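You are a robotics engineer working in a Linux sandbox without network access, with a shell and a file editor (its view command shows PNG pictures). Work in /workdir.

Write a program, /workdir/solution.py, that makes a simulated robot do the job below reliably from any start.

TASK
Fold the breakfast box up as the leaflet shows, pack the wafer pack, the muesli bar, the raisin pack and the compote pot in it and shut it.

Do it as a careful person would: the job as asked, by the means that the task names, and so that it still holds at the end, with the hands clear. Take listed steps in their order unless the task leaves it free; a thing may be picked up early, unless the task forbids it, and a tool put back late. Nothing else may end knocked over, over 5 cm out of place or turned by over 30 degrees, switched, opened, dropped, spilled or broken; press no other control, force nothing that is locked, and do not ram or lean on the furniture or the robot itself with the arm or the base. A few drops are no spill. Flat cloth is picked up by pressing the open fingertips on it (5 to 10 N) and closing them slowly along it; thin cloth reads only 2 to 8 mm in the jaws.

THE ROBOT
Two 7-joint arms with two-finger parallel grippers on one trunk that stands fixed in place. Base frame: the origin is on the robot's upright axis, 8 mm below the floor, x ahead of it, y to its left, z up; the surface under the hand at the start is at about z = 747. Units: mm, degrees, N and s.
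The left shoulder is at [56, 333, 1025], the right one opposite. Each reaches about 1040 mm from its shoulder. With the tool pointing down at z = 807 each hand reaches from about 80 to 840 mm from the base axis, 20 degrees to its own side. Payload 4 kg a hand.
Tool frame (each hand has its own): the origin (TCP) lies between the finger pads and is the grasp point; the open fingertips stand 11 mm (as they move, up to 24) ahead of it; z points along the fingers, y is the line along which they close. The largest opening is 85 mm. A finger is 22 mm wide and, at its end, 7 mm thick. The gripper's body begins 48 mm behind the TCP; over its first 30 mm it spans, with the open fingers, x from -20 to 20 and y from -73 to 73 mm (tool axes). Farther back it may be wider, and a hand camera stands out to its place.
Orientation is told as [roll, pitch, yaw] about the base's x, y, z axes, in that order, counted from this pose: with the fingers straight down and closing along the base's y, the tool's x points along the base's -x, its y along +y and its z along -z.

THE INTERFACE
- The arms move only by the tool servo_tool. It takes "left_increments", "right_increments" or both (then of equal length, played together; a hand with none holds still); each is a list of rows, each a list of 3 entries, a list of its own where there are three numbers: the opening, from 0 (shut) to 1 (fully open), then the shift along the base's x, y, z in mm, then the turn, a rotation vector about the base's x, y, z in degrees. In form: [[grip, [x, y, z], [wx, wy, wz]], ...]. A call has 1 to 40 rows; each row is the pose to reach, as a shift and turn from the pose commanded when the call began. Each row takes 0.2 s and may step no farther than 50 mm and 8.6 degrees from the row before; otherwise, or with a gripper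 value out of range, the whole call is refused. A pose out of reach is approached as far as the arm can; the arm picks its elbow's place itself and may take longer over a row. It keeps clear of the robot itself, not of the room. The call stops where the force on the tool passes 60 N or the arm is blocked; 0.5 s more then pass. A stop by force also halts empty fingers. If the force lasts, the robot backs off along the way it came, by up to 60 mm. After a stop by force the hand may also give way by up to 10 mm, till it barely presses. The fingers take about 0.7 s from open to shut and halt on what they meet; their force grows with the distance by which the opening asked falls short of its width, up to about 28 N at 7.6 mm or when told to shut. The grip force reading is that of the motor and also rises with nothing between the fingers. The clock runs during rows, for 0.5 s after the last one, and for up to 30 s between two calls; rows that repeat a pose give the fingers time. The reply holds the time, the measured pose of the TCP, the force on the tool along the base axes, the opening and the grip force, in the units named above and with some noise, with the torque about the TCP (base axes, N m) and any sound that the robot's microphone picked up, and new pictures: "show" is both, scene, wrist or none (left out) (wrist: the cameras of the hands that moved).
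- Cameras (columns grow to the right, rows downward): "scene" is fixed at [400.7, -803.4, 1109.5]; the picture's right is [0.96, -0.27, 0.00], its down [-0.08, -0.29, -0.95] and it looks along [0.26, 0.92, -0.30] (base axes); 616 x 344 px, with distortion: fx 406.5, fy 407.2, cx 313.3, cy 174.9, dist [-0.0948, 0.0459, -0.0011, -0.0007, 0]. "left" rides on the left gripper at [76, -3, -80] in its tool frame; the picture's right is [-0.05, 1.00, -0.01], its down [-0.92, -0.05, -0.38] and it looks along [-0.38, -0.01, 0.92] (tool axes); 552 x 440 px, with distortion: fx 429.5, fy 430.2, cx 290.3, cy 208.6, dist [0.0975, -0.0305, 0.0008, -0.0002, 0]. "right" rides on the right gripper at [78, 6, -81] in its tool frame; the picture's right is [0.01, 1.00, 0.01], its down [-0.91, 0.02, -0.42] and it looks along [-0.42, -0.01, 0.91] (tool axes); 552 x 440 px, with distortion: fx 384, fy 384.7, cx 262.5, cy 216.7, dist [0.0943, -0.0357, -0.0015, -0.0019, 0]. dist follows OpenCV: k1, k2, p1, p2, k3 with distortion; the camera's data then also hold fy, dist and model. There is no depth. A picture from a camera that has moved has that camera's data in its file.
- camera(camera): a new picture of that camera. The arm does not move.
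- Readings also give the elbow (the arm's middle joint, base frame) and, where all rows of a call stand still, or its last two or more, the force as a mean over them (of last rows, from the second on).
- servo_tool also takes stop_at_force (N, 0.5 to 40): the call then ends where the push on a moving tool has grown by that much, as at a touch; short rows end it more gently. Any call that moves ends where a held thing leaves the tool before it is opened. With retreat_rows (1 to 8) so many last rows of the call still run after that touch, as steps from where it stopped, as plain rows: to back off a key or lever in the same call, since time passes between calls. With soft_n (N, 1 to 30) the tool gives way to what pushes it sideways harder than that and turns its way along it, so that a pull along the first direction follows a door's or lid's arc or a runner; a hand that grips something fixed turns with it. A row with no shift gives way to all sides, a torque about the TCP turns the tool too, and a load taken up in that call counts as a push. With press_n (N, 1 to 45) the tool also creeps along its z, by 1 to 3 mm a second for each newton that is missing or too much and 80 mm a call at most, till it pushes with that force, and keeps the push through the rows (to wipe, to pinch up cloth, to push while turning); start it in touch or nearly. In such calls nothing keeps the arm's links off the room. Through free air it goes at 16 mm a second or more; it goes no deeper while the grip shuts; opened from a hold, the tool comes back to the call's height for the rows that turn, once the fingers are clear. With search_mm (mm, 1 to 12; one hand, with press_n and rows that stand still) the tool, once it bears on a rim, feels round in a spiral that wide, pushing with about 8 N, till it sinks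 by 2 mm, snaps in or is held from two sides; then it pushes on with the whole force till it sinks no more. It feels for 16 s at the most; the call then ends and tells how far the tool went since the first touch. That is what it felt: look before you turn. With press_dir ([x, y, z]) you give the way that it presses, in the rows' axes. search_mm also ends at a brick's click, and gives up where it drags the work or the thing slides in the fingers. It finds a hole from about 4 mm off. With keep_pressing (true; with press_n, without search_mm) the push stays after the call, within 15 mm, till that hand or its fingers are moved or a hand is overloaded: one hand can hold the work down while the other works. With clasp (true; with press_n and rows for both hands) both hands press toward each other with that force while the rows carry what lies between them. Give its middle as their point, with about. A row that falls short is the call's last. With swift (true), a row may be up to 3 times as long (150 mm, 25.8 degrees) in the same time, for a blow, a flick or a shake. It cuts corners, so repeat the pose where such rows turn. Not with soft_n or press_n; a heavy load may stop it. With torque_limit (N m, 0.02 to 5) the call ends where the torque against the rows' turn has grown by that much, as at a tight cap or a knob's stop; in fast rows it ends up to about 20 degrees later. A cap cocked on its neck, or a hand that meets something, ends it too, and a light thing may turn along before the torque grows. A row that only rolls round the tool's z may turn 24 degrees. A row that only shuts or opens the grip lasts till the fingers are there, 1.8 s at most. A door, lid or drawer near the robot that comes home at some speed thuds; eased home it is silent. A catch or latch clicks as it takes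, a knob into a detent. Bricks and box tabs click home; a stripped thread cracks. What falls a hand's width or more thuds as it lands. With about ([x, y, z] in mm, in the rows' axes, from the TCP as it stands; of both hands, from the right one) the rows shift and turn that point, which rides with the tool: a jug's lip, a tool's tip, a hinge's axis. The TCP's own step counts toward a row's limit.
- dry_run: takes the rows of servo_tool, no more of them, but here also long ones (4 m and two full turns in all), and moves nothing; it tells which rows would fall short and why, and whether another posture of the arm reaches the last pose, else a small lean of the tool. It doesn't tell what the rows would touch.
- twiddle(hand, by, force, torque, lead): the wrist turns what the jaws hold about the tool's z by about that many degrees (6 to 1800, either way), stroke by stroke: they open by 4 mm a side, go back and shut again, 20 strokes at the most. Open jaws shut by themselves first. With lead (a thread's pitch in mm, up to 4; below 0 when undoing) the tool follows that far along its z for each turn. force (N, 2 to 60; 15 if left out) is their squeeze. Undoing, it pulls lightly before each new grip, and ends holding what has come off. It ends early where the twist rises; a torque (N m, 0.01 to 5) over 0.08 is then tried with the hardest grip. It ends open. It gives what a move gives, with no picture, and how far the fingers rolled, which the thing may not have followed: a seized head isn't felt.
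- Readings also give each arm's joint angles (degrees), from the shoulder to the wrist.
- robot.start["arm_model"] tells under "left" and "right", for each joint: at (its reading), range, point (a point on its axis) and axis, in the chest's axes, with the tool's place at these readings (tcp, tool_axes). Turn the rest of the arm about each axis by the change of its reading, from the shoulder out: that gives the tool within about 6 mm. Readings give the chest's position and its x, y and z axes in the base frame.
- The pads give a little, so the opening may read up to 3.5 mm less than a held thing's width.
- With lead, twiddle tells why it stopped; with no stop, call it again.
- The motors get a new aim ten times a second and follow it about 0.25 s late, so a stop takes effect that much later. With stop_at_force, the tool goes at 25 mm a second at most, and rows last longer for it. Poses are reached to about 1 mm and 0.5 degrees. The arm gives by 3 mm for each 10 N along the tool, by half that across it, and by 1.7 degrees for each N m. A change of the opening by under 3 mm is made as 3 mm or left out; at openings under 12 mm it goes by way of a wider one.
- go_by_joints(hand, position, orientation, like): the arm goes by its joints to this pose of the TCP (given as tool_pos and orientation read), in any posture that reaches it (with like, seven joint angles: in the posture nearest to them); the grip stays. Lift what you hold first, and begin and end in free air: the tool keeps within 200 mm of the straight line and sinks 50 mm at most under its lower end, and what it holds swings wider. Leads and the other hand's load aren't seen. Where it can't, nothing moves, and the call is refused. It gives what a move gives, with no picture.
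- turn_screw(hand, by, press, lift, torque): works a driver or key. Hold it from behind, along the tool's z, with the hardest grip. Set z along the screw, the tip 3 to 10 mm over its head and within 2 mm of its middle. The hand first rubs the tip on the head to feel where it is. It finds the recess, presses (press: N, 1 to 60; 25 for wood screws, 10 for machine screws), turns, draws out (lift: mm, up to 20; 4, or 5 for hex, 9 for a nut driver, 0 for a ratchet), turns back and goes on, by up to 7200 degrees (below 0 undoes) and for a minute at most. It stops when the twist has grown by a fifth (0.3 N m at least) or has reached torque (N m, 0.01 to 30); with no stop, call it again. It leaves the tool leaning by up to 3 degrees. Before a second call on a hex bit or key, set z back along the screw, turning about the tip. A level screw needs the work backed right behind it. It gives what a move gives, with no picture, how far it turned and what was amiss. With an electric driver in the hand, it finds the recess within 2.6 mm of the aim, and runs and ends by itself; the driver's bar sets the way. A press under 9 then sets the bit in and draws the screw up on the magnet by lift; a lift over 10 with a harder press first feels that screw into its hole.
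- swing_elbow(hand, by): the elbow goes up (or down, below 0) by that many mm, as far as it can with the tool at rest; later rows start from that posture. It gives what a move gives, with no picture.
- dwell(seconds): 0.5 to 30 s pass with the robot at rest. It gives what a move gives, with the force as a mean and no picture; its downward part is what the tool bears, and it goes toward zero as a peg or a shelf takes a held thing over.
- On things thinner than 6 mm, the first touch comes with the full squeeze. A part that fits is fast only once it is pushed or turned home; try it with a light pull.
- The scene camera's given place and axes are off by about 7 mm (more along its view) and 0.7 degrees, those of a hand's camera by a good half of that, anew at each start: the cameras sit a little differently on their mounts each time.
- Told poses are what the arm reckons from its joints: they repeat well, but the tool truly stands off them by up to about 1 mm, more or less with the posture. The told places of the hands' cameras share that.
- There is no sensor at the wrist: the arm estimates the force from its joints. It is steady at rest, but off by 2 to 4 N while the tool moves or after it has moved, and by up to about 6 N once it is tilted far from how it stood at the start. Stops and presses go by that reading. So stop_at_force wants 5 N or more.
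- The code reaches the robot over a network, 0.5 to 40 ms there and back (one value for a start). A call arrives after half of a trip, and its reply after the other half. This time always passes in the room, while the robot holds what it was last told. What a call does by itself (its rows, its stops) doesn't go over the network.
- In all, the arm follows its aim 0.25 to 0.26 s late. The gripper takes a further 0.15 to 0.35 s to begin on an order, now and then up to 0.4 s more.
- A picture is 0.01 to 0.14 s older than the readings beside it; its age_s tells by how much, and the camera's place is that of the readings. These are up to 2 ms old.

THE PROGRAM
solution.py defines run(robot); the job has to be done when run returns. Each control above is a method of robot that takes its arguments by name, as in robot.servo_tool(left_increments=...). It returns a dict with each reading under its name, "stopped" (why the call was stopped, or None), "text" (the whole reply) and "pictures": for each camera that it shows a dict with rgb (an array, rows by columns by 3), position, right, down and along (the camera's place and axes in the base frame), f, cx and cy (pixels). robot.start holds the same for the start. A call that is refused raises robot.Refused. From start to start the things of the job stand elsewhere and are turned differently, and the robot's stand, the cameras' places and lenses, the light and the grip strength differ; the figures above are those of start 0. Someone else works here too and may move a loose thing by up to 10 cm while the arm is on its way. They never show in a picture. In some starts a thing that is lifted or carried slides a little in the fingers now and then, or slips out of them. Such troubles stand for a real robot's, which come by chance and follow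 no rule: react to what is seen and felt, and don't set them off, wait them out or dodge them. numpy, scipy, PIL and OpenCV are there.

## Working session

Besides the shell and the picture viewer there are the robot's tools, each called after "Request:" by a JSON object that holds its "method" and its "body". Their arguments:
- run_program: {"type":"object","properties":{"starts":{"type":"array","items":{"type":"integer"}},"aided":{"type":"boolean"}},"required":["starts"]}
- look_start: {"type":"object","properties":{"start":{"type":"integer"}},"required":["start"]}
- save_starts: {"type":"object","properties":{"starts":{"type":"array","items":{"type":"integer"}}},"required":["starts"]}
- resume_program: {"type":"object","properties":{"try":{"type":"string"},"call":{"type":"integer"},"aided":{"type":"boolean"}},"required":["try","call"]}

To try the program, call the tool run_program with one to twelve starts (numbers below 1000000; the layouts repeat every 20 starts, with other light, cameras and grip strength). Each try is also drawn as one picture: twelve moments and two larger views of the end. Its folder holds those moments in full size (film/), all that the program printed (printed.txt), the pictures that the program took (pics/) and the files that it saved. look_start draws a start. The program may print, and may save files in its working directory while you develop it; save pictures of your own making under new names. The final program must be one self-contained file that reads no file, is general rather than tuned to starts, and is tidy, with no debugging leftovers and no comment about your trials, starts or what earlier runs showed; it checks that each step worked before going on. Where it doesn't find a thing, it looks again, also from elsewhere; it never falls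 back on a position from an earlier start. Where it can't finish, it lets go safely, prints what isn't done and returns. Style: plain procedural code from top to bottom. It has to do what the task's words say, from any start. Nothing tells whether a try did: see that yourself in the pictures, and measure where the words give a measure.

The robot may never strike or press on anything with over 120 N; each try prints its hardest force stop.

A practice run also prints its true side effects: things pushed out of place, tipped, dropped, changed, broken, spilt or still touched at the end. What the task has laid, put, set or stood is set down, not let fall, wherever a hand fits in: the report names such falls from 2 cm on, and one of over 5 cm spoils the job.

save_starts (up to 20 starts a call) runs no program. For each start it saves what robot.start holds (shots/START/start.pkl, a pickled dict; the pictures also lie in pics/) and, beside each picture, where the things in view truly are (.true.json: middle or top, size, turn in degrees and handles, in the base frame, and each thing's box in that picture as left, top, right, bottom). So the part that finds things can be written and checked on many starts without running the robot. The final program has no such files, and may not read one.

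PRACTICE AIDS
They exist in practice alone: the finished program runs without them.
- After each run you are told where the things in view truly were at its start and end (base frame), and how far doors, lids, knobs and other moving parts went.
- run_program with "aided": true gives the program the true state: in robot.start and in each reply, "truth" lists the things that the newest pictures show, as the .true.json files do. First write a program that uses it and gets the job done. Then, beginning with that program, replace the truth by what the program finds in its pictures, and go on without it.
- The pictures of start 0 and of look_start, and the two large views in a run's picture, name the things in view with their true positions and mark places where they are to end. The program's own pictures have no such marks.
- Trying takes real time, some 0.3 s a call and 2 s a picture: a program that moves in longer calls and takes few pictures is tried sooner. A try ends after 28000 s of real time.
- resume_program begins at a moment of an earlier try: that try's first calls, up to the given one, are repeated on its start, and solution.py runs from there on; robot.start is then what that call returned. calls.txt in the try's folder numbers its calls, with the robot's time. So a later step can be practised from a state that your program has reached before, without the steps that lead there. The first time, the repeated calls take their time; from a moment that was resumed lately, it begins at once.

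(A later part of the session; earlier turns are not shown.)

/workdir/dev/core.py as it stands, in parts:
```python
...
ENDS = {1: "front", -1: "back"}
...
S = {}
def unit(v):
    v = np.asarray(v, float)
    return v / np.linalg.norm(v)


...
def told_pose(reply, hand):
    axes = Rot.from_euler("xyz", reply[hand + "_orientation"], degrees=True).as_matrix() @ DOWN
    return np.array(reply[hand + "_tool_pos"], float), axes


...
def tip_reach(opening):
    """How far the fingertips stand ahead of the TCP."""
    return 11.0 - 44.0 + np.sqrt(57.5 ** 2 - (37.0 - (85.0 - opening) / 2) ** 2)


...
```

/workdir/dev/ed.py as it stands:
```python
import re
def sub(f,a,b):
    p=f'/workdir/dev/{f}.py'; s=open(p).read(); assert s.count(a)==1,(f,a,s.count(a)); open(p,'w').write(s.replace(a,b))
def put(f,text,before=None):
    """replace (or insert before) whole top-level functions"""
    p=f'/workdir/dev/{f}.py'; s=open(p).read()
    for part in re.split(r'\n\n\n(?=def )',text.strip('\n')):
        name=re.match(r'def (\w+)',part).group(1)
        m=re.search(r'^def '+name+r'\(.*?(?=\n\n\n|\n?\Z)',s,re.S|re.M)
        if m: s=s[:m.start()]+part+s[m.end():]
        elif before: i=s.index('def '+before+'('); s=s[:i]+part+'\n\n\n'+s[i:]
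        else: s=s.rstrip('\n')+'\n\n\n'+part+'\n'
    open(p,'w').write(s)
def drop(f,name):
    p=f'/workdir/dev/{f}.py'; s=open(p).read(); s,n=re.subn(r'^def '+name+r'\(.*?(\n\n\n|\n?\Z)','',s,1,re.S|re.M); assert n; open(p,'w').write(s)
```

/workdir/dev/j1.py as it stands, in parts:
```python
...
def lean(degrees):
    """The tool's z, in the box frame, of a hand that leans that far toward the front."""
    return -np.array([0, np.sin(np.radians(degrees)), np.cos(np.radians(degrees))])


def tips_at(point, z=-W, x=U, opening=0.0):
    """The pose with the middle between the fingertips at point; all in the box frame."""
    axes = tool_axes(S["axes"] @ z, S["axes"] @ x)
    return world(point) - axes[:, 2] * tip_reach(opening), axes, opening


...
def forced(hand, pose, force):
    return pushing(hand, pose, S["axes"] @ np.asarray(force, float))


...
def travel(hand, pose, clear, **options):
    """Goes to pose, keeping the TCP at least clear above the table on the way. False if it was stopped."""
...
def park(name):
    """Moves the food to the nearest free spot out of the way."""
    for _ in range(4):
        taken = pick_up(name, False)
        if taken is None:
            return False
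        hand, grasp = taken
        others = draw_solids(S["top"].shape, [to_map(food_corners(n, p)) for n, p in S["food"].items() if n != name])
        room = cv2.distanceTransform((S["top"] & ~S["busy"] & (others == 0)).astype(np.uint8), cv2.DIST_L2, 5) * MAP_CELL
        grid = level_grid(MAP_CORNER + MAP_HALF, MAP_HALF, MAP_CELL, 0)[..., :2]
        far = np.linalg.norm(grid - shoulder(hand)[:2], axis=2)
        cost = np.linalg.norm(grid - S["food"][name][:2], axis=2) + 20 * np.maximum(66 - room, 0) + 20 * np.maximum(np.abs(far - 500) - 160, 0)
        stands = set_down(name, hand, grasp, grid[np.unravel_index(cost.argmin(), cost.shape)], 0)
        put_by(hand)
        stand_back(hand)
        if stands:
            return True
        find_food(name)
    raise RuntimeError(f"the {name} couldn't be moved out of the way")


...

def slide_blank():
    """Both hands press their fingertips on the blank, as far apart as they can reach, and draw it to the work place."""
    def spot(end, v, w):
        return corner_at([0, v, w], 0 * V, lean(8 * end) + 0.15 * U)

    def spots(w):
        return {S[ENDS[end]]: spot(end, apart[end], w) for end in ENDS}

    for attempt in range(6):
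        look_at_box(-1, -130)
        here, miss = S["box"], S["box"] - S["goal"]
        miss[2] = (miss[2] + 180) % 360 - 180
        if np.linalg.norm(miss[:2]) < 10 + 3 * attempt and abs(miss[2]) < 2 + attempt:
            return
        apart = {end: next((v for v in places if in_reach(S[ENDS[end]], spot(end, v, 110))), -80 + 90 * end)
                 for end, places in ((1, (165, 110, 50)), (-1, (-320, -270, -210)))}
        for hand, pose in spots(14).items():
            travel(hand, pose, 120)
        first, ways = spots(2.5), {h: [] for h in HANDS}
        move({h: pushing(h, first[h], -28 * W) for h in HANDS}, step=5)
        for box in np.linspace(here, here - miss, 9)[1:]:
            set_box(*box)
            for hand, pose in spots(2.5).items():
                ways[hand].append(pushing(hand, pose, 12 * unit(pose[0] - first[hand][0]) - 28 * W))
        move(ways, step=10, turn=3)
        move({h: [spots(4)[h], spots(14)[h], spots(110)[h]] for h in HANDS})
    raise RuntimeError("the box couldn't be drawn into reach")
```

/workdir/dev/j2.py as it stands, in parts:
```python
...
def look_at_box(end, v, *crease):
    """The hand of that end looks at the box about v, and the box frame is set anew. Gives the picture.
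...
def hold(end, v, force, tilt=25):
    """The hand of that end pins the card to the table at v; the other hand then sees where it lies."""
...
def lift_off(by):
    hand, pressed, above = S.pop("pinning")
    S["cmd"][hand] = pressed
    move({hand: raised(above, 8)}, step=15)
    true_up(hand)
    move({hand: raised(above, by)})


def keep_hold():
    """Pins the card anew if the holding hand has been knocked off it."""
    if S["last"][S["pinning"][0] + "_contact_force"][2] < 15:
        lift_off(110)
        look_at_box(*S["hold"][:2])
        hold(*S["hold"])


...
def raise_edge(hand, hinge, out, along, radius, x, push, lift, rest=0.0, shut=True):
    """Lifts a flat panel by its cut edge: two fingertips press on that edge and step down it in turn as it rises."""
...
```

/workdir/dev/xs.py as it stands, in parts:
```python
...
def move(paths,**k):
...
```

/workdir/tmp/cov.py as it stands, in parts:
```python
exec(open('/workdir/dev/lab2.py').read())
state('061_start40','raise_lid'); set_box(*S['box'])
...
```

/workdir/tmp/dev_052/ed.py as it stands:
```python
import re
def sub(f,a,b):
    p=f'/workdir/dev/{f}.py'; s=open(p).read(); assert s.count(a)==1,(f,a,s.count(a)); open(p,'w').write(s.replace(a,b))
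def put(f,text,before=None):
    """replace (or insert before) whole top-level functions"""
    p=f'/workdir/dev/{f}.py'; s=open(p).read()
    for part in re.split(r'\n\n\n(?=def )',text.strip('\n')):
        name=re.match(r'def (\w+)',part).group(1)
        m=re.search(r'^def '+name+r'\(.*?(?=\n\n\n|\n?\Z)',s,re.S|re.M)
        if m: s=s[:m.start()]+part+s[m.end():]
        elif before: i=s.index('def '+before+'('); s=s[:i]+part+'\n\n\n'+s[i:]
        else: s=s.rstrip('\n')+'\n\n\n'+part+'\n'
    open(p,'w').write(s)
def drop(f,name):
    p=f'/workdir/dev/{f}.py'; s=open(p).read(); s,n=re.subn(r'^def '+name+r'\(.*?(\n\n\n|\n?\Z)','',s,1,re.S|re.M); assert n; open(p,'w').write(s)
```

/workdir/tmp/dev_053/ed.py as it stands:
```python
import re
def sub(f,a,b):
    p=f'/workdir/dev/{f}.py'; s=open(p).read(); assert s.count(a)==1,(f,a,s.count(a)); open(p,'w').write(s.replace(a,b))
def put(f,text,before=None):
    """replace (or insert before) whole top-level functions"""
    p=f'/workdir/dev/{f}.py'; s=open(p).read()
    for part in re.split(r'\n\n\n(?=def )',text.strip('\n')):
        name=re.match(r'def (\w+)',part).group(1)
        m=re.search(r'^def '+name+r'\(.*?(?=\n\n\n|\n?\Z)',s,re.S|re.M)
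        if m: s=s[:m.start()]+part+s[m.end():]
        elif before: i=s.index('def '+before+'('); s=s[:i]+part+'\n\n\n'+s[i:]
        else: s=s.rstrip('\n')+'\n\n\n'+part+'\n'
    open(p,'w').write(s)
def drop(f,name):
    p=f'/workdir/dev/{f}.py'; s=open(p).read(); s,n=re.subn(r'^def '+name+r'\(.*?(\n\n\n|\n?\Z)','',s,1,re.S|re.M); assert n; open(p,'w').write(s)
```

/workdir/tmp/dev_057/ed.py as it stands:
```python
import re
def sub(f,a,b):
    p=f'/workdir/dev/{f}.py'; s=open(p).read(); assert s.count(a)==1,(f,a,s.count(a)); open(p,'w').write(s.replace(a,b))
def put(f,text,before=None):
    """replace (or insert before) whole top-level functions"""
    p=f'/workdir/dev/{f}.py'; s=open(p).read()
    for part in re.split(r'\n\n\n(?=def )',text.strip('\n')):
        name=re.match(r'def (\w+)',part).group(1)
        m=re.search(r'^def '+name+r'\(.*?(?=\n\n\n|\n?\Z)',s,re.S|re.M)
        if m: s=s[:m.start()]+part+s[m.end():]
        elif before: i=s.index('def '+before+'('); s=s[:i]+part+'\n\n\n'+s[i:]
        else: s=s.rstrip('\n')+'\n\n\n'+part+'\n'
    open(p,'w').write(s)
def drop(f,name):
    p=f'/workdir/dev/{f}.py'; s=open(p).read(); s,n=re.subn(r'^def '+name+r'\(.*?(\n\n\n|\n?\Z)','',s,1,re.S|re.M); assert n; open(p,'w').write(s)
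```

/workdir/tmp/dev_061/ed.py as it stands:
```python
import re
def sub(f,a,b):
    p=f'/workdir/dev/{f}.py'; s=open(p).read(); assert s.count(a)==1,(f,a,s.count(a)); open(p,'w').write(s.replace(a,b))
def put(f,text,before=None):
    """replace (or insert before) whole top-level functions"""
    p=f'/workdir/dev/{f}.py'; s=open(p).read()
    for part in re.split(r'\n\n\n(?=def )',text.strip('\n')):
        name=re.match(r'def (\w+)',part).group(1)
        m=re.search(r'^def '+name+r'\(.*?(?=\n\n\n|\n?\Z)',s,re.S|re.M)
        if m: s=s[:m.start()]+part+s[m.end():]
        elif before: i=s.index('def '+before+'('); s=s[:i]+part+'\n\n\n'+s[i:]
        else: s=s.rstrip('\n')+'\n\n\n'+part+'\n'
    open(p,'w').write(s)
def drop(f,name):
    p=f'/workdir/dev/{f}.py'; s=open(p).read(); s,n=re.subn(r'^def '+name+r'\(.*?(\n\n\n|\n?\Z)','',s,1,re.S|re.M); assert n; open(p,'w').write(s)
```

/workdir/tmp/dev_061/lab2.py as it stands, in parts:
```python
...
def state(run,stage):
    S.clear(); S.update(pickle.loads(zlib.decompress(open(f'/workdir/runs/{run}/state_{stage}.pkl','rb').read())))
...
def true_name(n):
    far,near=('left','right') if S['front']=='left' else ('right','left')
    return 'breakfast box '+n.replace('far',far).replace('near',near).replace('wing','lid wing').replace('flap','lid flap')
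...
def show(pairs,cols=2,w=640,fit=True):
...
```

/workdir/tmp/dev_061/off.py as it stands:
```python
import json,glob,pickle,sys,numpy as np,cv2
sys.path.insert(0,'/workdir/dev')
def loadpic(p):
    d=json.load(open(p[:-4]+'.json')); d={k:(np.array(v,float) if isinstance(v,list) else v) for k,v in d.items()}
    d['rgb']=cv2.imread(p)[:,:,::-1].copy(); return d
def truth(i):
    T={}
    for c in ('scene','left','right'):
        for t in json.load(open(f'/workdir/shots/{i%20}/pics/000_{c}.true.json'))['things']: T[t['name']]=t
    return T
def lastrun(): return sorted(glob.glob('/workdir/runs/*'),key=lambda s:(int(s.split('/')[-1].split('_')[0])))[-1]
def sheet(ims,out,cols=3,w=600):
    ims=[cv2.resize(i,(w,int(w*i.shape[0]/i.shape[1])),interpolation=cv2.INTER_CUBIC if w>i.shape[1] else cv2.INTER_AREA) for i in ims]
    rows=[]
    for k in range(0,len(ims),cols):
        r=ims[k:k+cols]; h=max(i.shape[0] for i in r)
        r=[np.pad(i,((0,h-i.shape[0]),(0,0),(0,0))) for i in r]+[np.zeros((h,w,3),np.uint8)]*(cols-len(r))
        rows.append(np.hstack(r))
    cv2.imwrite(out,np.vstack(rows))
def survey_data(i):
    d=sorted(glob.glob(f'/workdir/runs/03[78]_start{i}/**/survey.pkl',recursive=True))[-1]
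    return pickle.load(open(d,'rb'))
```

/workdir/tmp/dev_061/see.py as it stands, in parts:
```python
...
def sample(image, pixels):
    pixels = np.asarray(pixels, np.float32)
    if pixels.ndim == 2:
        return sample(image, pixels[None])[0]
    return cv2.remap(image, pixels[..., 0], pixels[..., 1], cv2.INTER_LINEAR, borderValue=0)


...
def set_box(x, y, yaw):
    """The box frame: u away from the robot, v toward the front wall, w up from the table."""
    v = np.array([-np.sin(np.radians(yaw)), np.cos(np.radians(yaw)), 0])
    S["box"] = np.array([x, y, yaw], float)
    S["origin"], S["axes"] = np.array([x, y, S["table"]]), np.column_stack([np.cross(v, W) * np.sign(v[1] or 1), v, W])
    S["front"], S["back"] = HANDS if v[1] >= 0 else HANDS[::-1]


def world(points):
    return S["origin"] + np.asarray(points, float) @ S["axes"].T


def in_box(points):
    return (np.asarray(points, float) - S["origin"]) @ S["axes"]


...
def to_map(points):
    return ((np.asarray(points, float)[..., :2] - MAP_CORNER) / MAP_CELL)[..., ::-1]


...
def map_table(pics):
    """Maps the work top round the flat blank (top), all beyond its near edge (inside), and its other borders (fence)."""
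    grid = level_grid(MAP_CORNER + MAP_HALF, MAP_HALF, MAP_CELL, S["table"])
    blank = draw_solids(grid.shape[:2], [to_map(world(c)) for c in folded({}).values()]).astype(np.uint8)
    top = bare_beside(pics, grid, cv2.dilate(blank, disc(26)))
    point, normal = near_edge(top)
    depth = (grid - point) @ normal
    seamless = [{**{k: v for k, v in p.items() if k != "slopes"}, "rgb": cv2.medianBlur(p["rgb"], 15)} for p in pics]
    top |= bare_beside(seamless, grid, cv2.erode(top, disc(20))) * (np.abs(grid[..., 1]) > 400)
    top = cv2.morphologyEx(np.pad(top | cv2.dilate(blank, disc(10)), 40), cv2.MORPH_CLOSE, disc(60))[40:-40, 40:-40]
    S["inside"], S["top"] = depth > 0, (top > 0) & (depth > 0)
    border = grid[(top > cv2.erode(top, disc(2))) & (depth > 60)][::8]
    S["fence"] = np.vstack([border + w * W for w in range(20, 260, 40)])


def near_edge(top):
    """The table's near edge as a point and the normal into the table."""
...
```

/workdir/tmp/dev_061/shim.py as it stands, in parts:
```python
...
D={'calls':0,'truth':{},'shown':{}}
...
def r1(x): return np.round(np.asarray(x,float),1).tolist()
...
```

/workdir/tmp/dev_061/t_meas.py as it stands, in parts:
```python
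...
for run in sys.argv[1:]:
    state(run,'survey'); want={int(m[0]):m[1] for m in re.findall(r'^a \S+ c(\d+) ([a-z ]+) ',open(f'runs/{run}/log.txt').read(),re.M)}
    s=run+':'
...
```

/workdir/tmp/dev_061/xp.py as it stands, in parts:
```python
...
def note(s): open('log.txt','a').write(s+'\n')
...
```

```bash
cd /workdir && cat > tmp/v1.py <<'E'
exec(open('/workdir/dev/lab2.py').read())
import glob,os
show([('063_start50',226),('063_start50',240)],cols=2,w=640,fit=False)
for d in sorted(glob.glob('/workdir/runs/05[358]*')+glob.glob('/workdir/runs/06[13]*'),key=lambda d:int(d.split('start')[1])%20):
    r=os.path.basename(d)
    if not os.path.exists(d+'/state_slide_blank.pkl'): continue
    state(r,'slide_blank'); set_box(*S['box'])
    us=np.arange(-400,0,1.); e=[us[(sample(S['inside'].astype('f'),to_map(world(np.c_[us,us*0+v,us*0])))>.5).argmax()] for v in (-6,-236)]
    L=[l for l in open(d+'/log.txt') if l.startswith(('m raise_edge:14','m raise_edge:15'))]
    f=lambda l:re.search(r'[lr]\[.*\] F\[.*\]',l)[0].replace(' ','')
    print(r,round(S['box'][0]),e,f(L[2]),f(L[3]),'|',f(L[-1]))
E
python3 tmp/v1.py
```

```text
053_start0 505 [np.float64(-135.0), np.float64(-113.0)] r[-161.7,-5.5,-0.3]F[-14,1,3] r[-160.7,-7.0,5.7]F[-12,2,0] | r[-147.7,-235.2,3.1]F[-9,2,0]
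061_start40 506 [np.float64(-136.0), np.float64(-114.0)] r[-162.3,-5.7,-1.4]F[-14,-1,-1] r[-161.5,-7.1,3.9]F[-13,1,-2] | r[-147.9,-236.2,4.6]F[-9,2,-4]
053_start1 484 [np.float64(-185.0), np.float64(-155.0)] r[-162.3,-4.4,1.1]F[-15,3,4] r[-162.0,-7.3,4.3]F[-14,3,-2] | r[-149.1,-236.4,4.0]F[-9,1,-1]
061_start41 485 [np.float64(-186.0), np.float64(-157.0)] r[-161.5,-4.0,0.9]F[-12,-2,5] r[-161.0,-6.9,4.3]F[-9,2,0] | r[-148.7,-235.9,4.1]F[-9,1,-1]
063_start41 485 [np.float64(-185.0), np.float64(-158.0)] r[-162.2,-3.2,1.2]F[-16,-1,4] r[-161.0,-6.2,4.4]F[-11,1,-1] | r[-148.4,-236.3,4.0]F[-9,1,0]
058_start22 517 [np.float64(-131.0), np.float64(-155.0)] l[-162.3,-7.2,-2.9]F[-14,0,-2] l[-161.3,-8.7,3.5]F[-12,-1,2] | l[-148.7,-236.3,3.3]F[-8,2,-3]
053_start2 519 [np.float64(-133.0), np.float64(-156.0)] l[-162.1,-6.2,-1.6]F[-13,1,0] l[-161.5,-7.6,3.7]F[-8,2,-1] | l[-149.5,-236.2,3.4]F[-10,0,1]
061_start42 515 [np.float64(-132.0), np.float64(-156.0)] l[-160.8,-5.6,-1.9]F[-12,2,0] l[-159.6,-7.6,4.4]F[-10,1,0] | l[-147.8,-236.3,3.8]F[-10,0,1]
053_start3 548 [np.float64(-126.0), np.float64(-137.0)] r[-161.9,-5.7,-1.0]F[-16,0,1] r[-160.4,-6.8,4.7]F[-12,2,0] | r[-147.8,-235.7,2.7]F[-11,2,-2]
061_start43 542 [np.float64(-122.0), np.float64(-132.0)] r[-161.9,-4.5,-2.5]F[-13,-2,0] r[-160.9,-6.4,3.9]F[-12,-2,0] | r[-147.7,-236.5,4.3]F[-10,0,-2]
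053_start4 537 [np.float64(-127.0), np.float64(-119.0)] r[-161.6,-5.1,-1.3]F[-15,-2,2] r[-160.2,-6.9,4.3]F[-12,-1,-1] | r[-148.8,-236.9,3.9]F[-13,1,-2]
061_start44 537 [np.float64(-128.0), np.float64(-120.0)] r[-162.8,-4.6,-2.6]F[-13,1,-2] r[-161.1,-6.0,3.2]F[-10,2,-1] | r[-147.6,-236.0,3.0]F[-8,3,-2]
053_start5 549 [np.float64(-137.0), np.float64(-115.0)] r[-161.1,-6.0,-3.6]F[-13,1,2] r[-160.2,-7.2,2.5]F[-9,2,1] | r[-147.9,-236.0,3.0]F[-10,1,0]
061_start45 550 [np.float64(-138.0), np.float64(-116.0)] r[-162.0,-5.4,-2.5]F[-16,0,-1] r[-160.6,-6.3,3.8]F[-12,2,-2] | r[-148.2,-236.6,3.5]F[-12,3,-1]
063_start45 548 [np.float64(-137.0), np.float64(-115.0)] r[-161.8,-6.0,-3.2]F[-14,1,-1] r[-160.7,-6.6,3.3]F[-9,3,-1] | r[-148.8,-236.7,4.4]F[-10,2,-2]
058_start26 480 [np.float64(-140.0), np.float64(-158.0)] r[-161.2,-6.2,-2.7]F[-13,0,0] r[-160.3,-7.7,4.0]F[-8,3,-2] | r[-147.3,-236.1,4.0]F[-11,1,-1]
053_start6 480 [np.float64(-140.0), np.float64(-158.0)] r[-163.2,-5.1,-1.4]F[-17,1,0] r[-161.7,-6.1,4.7]F[-13,2,0] | r[-148.4,-236.9,4.0]F[-12,1,0]
063_start46 484 [np.float64(-145.0), np.float64(-167.0)] r[-162.4,-5.0,-1.0]F[-13,-1,-1] r[-161.5,-6.6,5.0]F[-12,1,-1] | r[-148.4,-236.4,4.0]F[-10,1,-1]
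053_start7 525 [np.float64(-113.0), np.float64(-112.0)] r[-161.6,-6.3,-3.7]F[-13,-2,0] r[-160.2,-7.5,3.2]F[-8,0,-1] | r[-147.5,-235.9,2.9]F[-6,0,-2]
061_start47 526 [np.float64(-116.0), np.float64(-126.0)] r[-161.9,-5.1,-3.1]F[-15,1,0] r[-160.4,-6.6,2.7]F[-9,2,1] | r[-146.8,-236.0,3.7]F[-8,2,0]
053_start8 475 [np.float64(-203.0), np.float64(-203.0)] r[-163.0,-2.9,0.1]F[-14,1,6] r[-162.6,-5.8,3.8]F[-11,3,-1] | r[-149.8,-236.5,3.4]F[-9,2,4]
061_start48 474 [np.float64(-200.0), np.float64(-202.0)] r[-162.2,-5.0,-0.2]F[-11,-1,4] r[-161.7,-7.7,3.4]F[-9,1,-2] | r[-148.9,-237.0,3.2]F[-8,1,-1]
053_start9 480 [np.float64(-179.0), np.float64(-165.0)] r[-162.0,-4.4,0.4]F[-15,1,6] r[-161.7,-6.9,3.5]F[-11,1,1] | r[-148.8,-236.6,4.4]F[-13,2,-3]
063_start49 488 [np.float64(-187.0), np.float64(-170.0)] r[-161.7,-4.4,0.2]F[-14,0,3] r[-161.3,-7.1,3.9]F[-10,0,-2] | r[-149.0,-236.4,4.1]F[-10,0,-2]
061_start49 489 [np.float64(-188.0), np.float64(-170.0)] r[-162.4,-4.1,0.3]F[-14,0,3] r[-161.9,-6.9,4.0]F[-10,0,-1] | r[-148.7,-236.6,4.1]F[-11,0,-2]
058_start30 425 [np.float64(-161.0), np.float64(-179.0)] r[-161.4,-4.6,0.3]F[-13,0,5] r[-160.4,-6.9,4.5]F[-9,3,1] | r[-148.3,-235.2,3.7]F[-6,2,1]
055_start10 429 [np.float64(-164.0), np.float64(-179.0)] r[-162.0,-4.4,0.1]F[-15,-1,6] r[-161.2,-6.5,3.6]F[-12,2,2] | r[-148.6,-235.4,3.5]F[-8,1,3]
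063_start50 420 [np.float64(-155.0), np.float64(-172.0)] r[-166.6,-6.2,-1.6]F[-20,-3,5] r[-170.6,-8.5,-1.7]F[-23,2,-10] | r[-170.8,-8.9,-1.2]F[-22,4,-9]
055_start11 443 [np.float64(-180.0), np.float64(-179.0)] r[-161.1,-4.8,0.2]F[-13,0,2] r[-160.2,-7.4,4.4]F[-10,0,-2] | r[-146.8,-235.7,3.3]F[-10,1,0]
058_start31 440 [np.float64(-172.0), np.float64(-175.0)] r[-161.5,-4.8,0.2]F[-12,0,3] r[-160.7,-6.9,4.1]F[-11,2,-2] | r[-148.2,-235.8,3.3]F[-6,3,2]
063_start51 439 [np.float64(-173.0), np.float64(-176.0)] r[-160.7,-4.5,-0.3]F[-13,3,0] r[-160.2,-6.1,4.5]F[-12,1,-3] | r[-148.4,-236.9,3.7]F[-9,0,2]
055_start12 452 [np.float64(-167.0), np.float64(-189.0)] r[-160.6,-4.7,0.3]F[-13,1,4] r[-160.7,-7.2,3.6]F[-10,3,-1] | r[-149.5,-237.4,3.2]F[-10,2,3]
061_start52 452 [np.float64(-165.0), np.float64(-187.0)] r[-163.0,-4.0,-0.0]F[-15,1,5] r[-162.4,-7.8,3.2]F[-12,1,-1] | r[-150.0,-237.1,3.3]F[-8,0,2]
063_start52 450 [np.float64(-163.0), np.float64(-186.0)] r[-162.8,-3.4,-0.2]F[-16,2,5] r[-161.9,-6.6,3.3]F[-11,1,0] | r[-149.5,-236.7,3.2]F[-12,-1,0]
058_start33 553 [np.float64(-126.0), np.float64(-115.0)] r[-161.8,-5.1,-1.7]F[-13,0,0] r[-160.7,-6.7,4.0]F[-11,3,-2] | r[-147.1,-236.9,4.3]F[-8,2,-3]
055_start13 553 [np.float64(-126.0), np.float64(-112.0)] r[-162.2,-5.0,-2.8]F[-17,2,0] r[-160.5,-7.1,3.5]F[-15,1,0] | r[-148.2,-236.0,3.2]F[-11,0,-1]
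063_start53 555 [np.float64(-127.0), np.float64(-114.0)] r[-160.7,-5.7,-2.2]F[-14,1,-1] r[-159.6,-7.3,3.8]F[-11,1,-1] | r[-148.0,-236.3,3.3]F[-11,0,-1]
055_start14 520 [np.float64(-122.0), np.float64(-121.0)] l[-161.0,-5.7,-3.1]F[-14,-2,0] l[-160.4,-7.0,2.7]F[-12,0,-4] | l[-148.2,-235.4,2.2]F[-9,2,-2]
058_start34 510 [np.float64(-108.0), np.float64(-110.0)] l[-163.0,-4.0,-1.7]F[-15,0,-1] l[-161.5,-5.6,4.3]F[-12,0,-1] | l[-148.6,-235.7,3.6]F[-8,0,-3]
058_start35 560 [np.float64(-112.0), np.float64(-136.0)] r[-161.9,-6.8,-3.0]F[-15,1,-2] r[-161.0,-8.1,2.9]F[-12,1,-2] | r[-148.5,-236.1,3.5]F[-7,0,-3]
055_start15 561 [np.float64(-112.0), np.float64(-136.0)] r[-162.1,-5.9,-3.3]F[-13,2,0] r[-161.1,-7.3,3.1]F[-11,2,-1] | r[-148.7,-236.6,4.3]F[-11,3,-2]
055_start16 479 [np.float64(-179.0), np.float64(-170.0)] l[-160.4,-3.6,0.3]F[-13,2,5] l[-159.8,-6.2,3.9]F[-10,4,0] | l[-147.5,-236.7,3.6]F[-8,3,1]
058_start36 479 [np.float64(-177.0), np.float64(-169.0)] l[-162.0,-3.6,0.4]F[-17,1,4] l[-161.6,-6.5,3.3]F[-11,1,0] | l[-149.8,-237.0,3.9]F[-14,0,-1]
058_start37 555 [np.float64(-100.0), np.float64(-126.0)] r[-161.1,-6.4,-3.0]F[-12,0,1] r[-160.4,-8.1,3.2]F[-10,2,-1] | r[-148.8,-235.9,3.1]F[-9,1,-2]
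055_start17 555 [np.float64(-100.0), np.float64(-128.0)] r[-162.0,-6.5,-3.6]F[-14,0,-1] r[-160.9,-8.1,2.9]F[-12,3,0] | r[-147.7,-235.8,2.6]F[-9,2,-3]
055_start18 480 [np.float64(-115.0), np.float64(-111.0)] r[-162.0,-5.2,-3.6]F[-14,-1,2] r[-161.2,-6.3,2.1]F[-11,-1,0] | r[-148.8,-235.5,3.6]F[-8,2,0]
058_start39 483 [np.float64(-171.0), np.float64(-169.0)] r[-162.4,-5.1,0.3]F[-16,-1,3] r[-161.6,-7.9,4.7]F[-12,0,0] | r[-148.8,-236.7,3.2]F[-11,-3,3]
055_start19 483 [np.float64(-171.0), np.float64(-169.0)] r[-160.7,-4.3,0.3]F[-10,0,4] r[-160.1,-7.2,3.9]F[-8,2,-2] | r[-147.8,-236.1,3.6]F[-8,1,1]
```

View /workdir/tmp/a.png

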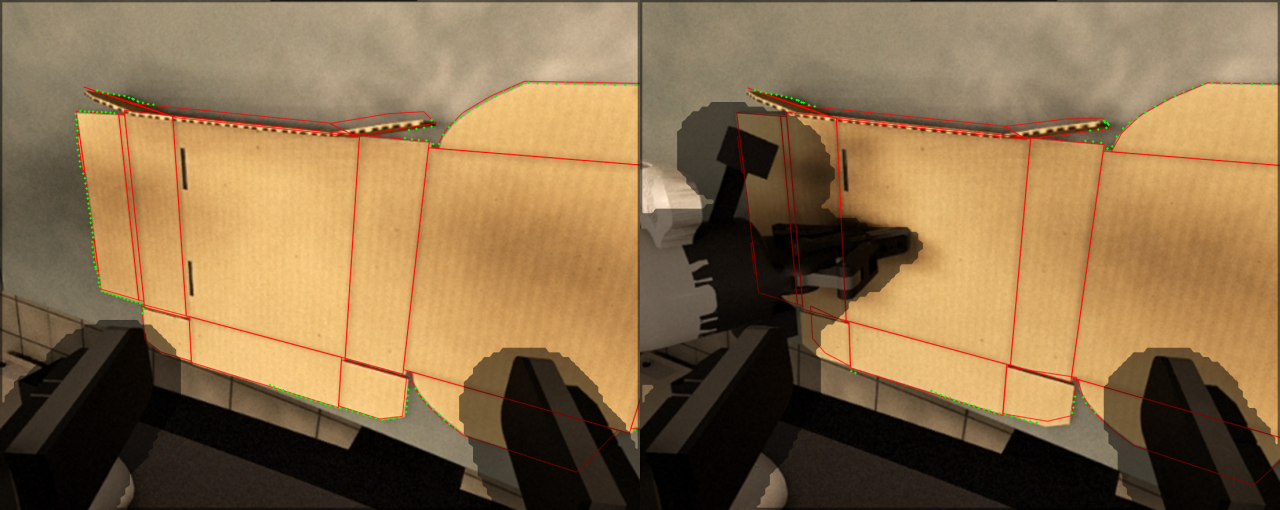

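```bash
cd /workdir && cat > dev/x1.py <<'E'
def drag(du):
    hand,_,_=S['pinning']; end,v,force,tilt=S['hold']; z=lean(end*tilt)
    move({hand:[forced(hand,tips_at([0,v,2.5],z),-20*W),forced(hand,tips_at([du,v,2.5],z),(8*np.sign(du),0,-20)),forced(hand,tips_at([du,v,2.5],z),-20*W),forced(hand,tips_at([du,v,2.5],z),-force*W)]},step=3)
    move({hand: S["cmd"][hand]}, hold=3, press_n=force, press_dir=[0, 0, -1], keep_pressing=True)
    look_at_box(-end,v-60*end)
def tang(name,hand):
    S['robot'].camera(camera=hand); a=D['new'].get(true_name(name))
    if not a: S['robot'].camera(camera='scene'); a=D['new'].get(true_name(name))
    return a and a['now']
def probe(hand,name,hinge,out,along,radius,x,push,lift,mode):
    def at(finger, angle, below, n, up, rise, ahead, opening=36, off=0):
        closing = unit(along * 42 + W * rise - out * ahead)
        facing = unit((out - closing * (out @ closing)) * [1, 1, 0])
        facing = unit(facing - closing * (facing @ closing))
        z = np.cross(closing, facing)
        edge = hinge + (radius + off) * np.cos(np.radians(angle)) * out + (radius * np.sin(np.radians(angle)) - below) * W
        middle = edge + 21 * finger * along + 11 * facing - closing * finger * (opening / 2 + 3)
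        return forced(hand, tips_at(middle, -z * np.sign(z[2]), facing * np.sign(facing @ x), opening), up * W - n * out)
    step = np.degrees(np.arcsin(7 / radius)); s=''
    def rd():
        r=S['last']; p,a=told_pose(r,hand); q=in_box(p+a[:,2]*tip_reach(36)); f=np.array(r[hand+'_contact_force'])@S['axes']
        return f" | {q[0]:.1f},{q[2]:.1f} F{f[0]:.0f},{f[2]:.0f}"
    travel(hand, at(1, 0, -8, 0, 0, -1, 5, off=10), 115, step=30)
    move({hand: [at(1, 0, -mode, 0, 0, -1, 5, off=8)]}, step=5); s+=rd()
    move({hand: [at(1, 0, -mode, 3, 0, -1, 5)]}, step=5); s+=rd()
    move({hand: [at(1, 0, 0.5, 3, -4, -1, 5), at(1, 0, 0.5, push, -4, -1, 5)]}, step=5); s+=rd()
    move({hand: [at(1, step, 0, push, lift / 2, 7, 5), at(1, step, 0, push, lift / 2, 7, 0),at(-1, step, 7, 0.8 * push, lift / 2, 7, -5)]}, step=4, turn=3); s+=rd()
    us=np.arange(-400,0,.5); e=us[(sample(S['inside'].astype('f'),to_map(world(np.c_[us,us*0+hinge[1]+21,us*0])))>.5).argmax()]
    note(f"T lip {-e+hinge[0]-radius:.1f} mode {mode} angle {tang(name,hand)}"+s)
    move({hand:[at(1,0,0,0,0,-1,5,off=12),at(1,0,-60,0,0,-1,5,off=12)]},step=10)
def test():
    hold(1,15,42)
    for k in range(9):
        probe(S['back'],'near side',-96.5*U-6*V,-U,V,53,U,15,3,1.2)
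        drag(5 if k==0 else -1.5)
STEPS=[slide_blank,test]
E
./M -r 063_start50 slide_blank -e x1
```

```text
try 063_start50 call 206
```

Request:
{"method": "resume_program", "body": {"try": "063_start50", "call": 206, "aided": true}}

```text
start 50: the program ran to its end; ended at 519 s after 106 calls; force stops 0; side effects: bb box is still touched; picture: runs/064_start50/film.png
truly, at the start (base frame, mm): breakfast box middle [465.0, -18.0, 748.0], turned 180.0 degrees; wafer pack middle [352.0, 321.0, 757.0], turned 93.0 degrees; breakfast box inside top [465.0, -20.0, 749.0], turned 180.0 degrees; muesli bar middle [638.0, 262.0, 755.0], turned 2.0 degrees; raisin pack middle [282.0, -214.0, 757.0], turned -127.0 degrees; compote pot middle [463.0, -476.0, 758.0], turned -58.0 degrees; breakfast box inner wall middle [466.0, 154.0, 748.0], turned to -0.0 degrees (shut 90.0, open 0.0); breakfast box wall top middle [466.0, 125.0, 748.0], turned to -0.0 degrees (shut 90.0, open 0.0); breakfast box front wall middle [466.0, 95.0, 748.0], turned to -0.0 degrees (shut 90.0, open 0.0); breakfast box left front ear middle [589.0, 94.0, 748.0], turned to -0.0 degrees (shut 90.0, open 0.0); breakfast box right front ear middle [343.0, 95.0, 748.0], turned to -0.0 degrees (shut 90.0, open 0.0); breakfast box lid middle [463.0, -239.0, 748.0], turned to 0.0 degrees (shut 90.0, open 0.0); breakfast box left side middle [588.0, -19.0, 748.0], turned to 0.0 degrees (shut 90.0, open 0.0); breakfast box left lid wing middle [576.0, -244.0, 748.0], turned to 0.0 degrees (shut 90.0, open 0.0); breakfast box lid flap middle [463.0, -343.0, 748.0], turned to 0.0 degrees (shut 90.0, open 0.0); breakfast box back wall middle [464.0, -131.0, 748.0], turned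 to -0.0 degrees (shut 90.0, open 0.0)
truly, at the end (base frame, mm): breakfast box middle [415.0, 101.0, 748.0], turned -179.0 degrees; wafer pack middle [413.0, 486.0, 757.0], turned -180.0 degrees; breakfast box inside top [416.0, 100.0, 749.0], turned -179.0 degrees; muesli bar middle [686.0, 262.0, 755.0], turned 0.0 degrees; raisin pack middle [376.0, -456.0, 757.0], turned -180.0 degrees; compote pot middle [463.0, -476.0, 758.0], turned -58.0 degrees; breakfast box front wall middle [413.0, 215.0, 748.0], turned to 0.0 degrees (shut 90.0, open 0.0); breakfast box wall top middle [412.0, 245.0, 748.0], turned to -0.1 degrees (shut 90.0, open 0.0); breakfast box right side middle [292.0, 99.0, 748.0], turned to 0.0 degrees (shut 90.0, open 0.0); breakfast box left side middle [539.0, 104.0, 748.0], turned to 0.0 degrees (shut 90.0, open 0.0); breakfast box back wall middle [418.0, -12.0, 748.0], turned to 0.0 degrees (shut 90.0, open 0.0); breakfast box inner wall middle [412.0, 274.0, 748.0], turned to 0.1 degrees (shut 90.0, open 0.0); breakfast box right front ear middle [290.0, 211.0, 748.0], turned to 0.1 degrees (shut 90.0, open 0.0); breakfast box left front ear middle [536.0, 217.0, 748.0], turned to 0.0 degrees (shut 90.0, open 0.0); breakfast box right back ear middle [295.0, -14.0, 748.0], turned to 0.1 degrees (shut 90.0, open 0.0); breakfast box left back ear middle [541.0, -8.0, 748.0], turned to 0.1 degrees (shut 90.0, open 0.0)
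truly, parts that move: breakfast box inner wall turns from 90 (shut) to 0 (open) degrees: -0 at the start, -0 to 0.2 on the way, 0.1 at the end; breakfast box wall top turns from 90 (shut) to 0 (open) degrees: -0 at the start, -0.2 to -0 on the way, -0.1 at the end; breakfast box front wall turns from 90 (shut) to 0 (open) degrees: -0 at the start, -0 to -0 on the way, 0 at the end; breakfast box left front ear turns from 90 (shut) to 0 (open) degrees: -0 at the start, -0 to -0 on the way, 0 at the end; breakfast box right front ear turns from 90 (shut) to 0 (open) degrees: -0 at the start, -0 to 0.1 on the way, 0.1 at the end; breakfast box lid turns from 90 (shut) to 0 (open) degrees: 0 at the start, -0.1 to 0 on the way, 0 at the end; breakfast box left side turns from 90 (shut) to 0 (open) degrees: 0 at the start, 0 to 0 on the way, 0 at the end; breakfast box left lid wing turns from 90 (shut) to 0 (open) degrees: 0 at the start, 0 to 0 on the way, 0 at the end
```

```bash
cd /workdir && WD=170 ./G '^(T|XX|!!|b )'
```

```text
# 064_start50
b look_at_box:18<hold:10 c211 q=0.93 [420.3, 99.8, -0.2] box[-0.3, -0.8, 0.0] 0.2
T lip 3.5 mode 1.2 angle -0.0 | -171.1,1.0 F-2,2 | -162.8,2.1 F-6,5 | -152.1,2.6 F-4,7 | -152.6,6.8 F-1,5
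b look_at_box:18<drag:4 c222 q=0.94 [424.1, 99.9, -0.2] box[0.9, -0.9, 0.0] 0.2
T lip 7.5 mode 1.2 angle 0.7 | -172.1,1.3 F-0,3 | -162.6,2.3 F-3,3 | -161.5,1.5 F-14,7 | -160.8,4.3 F-10,2
b look_at_box:18<drag:4 c233 q=0.65 [422.6, 100.2, 0.1] box[0.4, -0.2, 0.0] -0.1
T lip 5.5 mode 1.2 angle 8.6 | -172.3,1.6 F-2,3 | -163.0,1.3 F-6,2 | -162.6,0.3 F-16,5 | -161.8,4.5 F-13,3
b look_at_box:18<drag:4 c244 q=0.93 [420.6, 100.8, 0.1] box[0.4, -0.8, 0.0] -0.1
T lip 4.0 mode 1.2 angle 7.9 | -172.0,1.0 F-1,4 | -162.9,2.0 F-3,3 | -162.0,0.0 F-15,5 | -161.5,3.9 F-13,2
b look_at_box:18<drag:4 c255 q=0.79 [419.7, 100.7, 0.1] box[0.3, -0.7, 0.0] -0.1
T lip 3.0 mode 1.2 angle 8.1 | -172.0,0.8 F-1,2 | -162.9,1.7 F-6,2 | -162.4,0.2 F-17,7 | -161.6,4.3 F-13,1
b look_at_box:18<drag:4 c266 q=0.85 [418.2, 101.1, 0.1] box[0.8, -0.1, 0.0] -0.1
T lip 1.5 mode 1.2 angle 7.9 | -172.0,0.8 F-0,4 | -162.7,1.7 F-3,3 | -162.1,0.3 F-16,8 | -161.7,4.0 F-11,1
b look_at_box:18<drag:4 c277 q=0.89 [416.6, 101.2, 0.2] box[0.4, -0.2, 0.0] -0.2
T lip 0.0 mode 1.2 angle 7.9 | -171.8,0.5 F-0,4 | -163.0,1.2 F-4,3 | -162.1,0.0 F-16,4 | -160.7,4.1 F-12,2
b look_at_box:18<drag:4 c289 q=0.90 [414.9, 101.6, 0.5] box[1.1, -0.6, 0.0] 0.5
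T lip -2.0 mode 1.2 angle -0.0 | -171.4,1.6 F-2,3 | -162.4,2.0 F-5,3 | -149.9,2.7 F-4,10 | -151.2,6.7 F0,5
b look_at_box:18<drag:4 c300 q=0.68 [414.5, 101.7, 0.5] box[0.5, -0.7, 0.0] 0.5
T lip -2.5 mode 1.2 angle 0.0 | -171.4,1.3 F-1,5 | -163.1,2.0 F-6,3 | -162.3,1.3 F-17,8 | -159.2,4.7 F-9,2
b look_at_box:18<drag:4 c311 q=0.91 [415.2, 101.4, 1.1] box[-0.2, -0.4, 0.0] -0.1
```

```bash
cd /workdir && cat > tmp/p4.py <<'E'
import sys; sys.path.insert(0,'/workdir/dev')
from ed import *
put('j2','''def mind_table_edge(point, margin):
    """The fingers can't get hold of a cut edge that lies just inside the table's edge; so the pinning hand first shifts the box."""
    lip = (world(point) - S["edge"][0]) @ S["edge"][1] - 4
    if abs(lip) < margin:
        end, v, _, tilt = S["hold"]
        hand, by = S[ENDS[end]], np.copysign(margin + 4, lip) - lip
        way = (0, 2.5, -20 * W), (by, 2.5, np.copysign(8, by) * U - 20 * W), (by, 2.5, -20 * W), (by, 12, 0 * W)
        lift_off(8)
        move({hand: [forced(hand, tips_at([u, v, w], lean(end * tilt)), force) for u, w, force in way]}, step=4)
        set_box(*(S["box"] + by * S["axes"] @ U))
        hold(*S["hold"])
''',before='raise_edge')
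sub('j2','''    for _ in range(4):
        keep_hold()
        raise_edge(hand, hinge, out, along, radius, x, 15, 3, rest)''','''    for attempt in range(4):
        keep_hold()
        if rest < 8:
            mind_table_edge(hinge + radius * out + 21 * along, 8 + 4 * attempt)
        raise_edge(hand, hinge, out, along, radius, x, 15, 3, rest)''')
sub('see','''    point, normal = near_edge(top)
''','''    point, normal = S["edge"] = near_edge(top)
''')
E
python3 tmp/p4.py && cat > dev/x1.py <<'E'
_wp=work_place
def work_place():
    g=_wp(); here=S['box']; set_box(*g)
    lips=[(world(p)-S['edge'][0])@S['edge'][1]-4 for p in ([-149.5,15,0],[-137.5,-215,0])]
    set_box(*here); l=min(lips,key=abs); note(f'T lips {r1(lips)}')
    if abs(l)<22: g[0]-=l
    return g
E
./M -e x1
```

```text
(no output)
```

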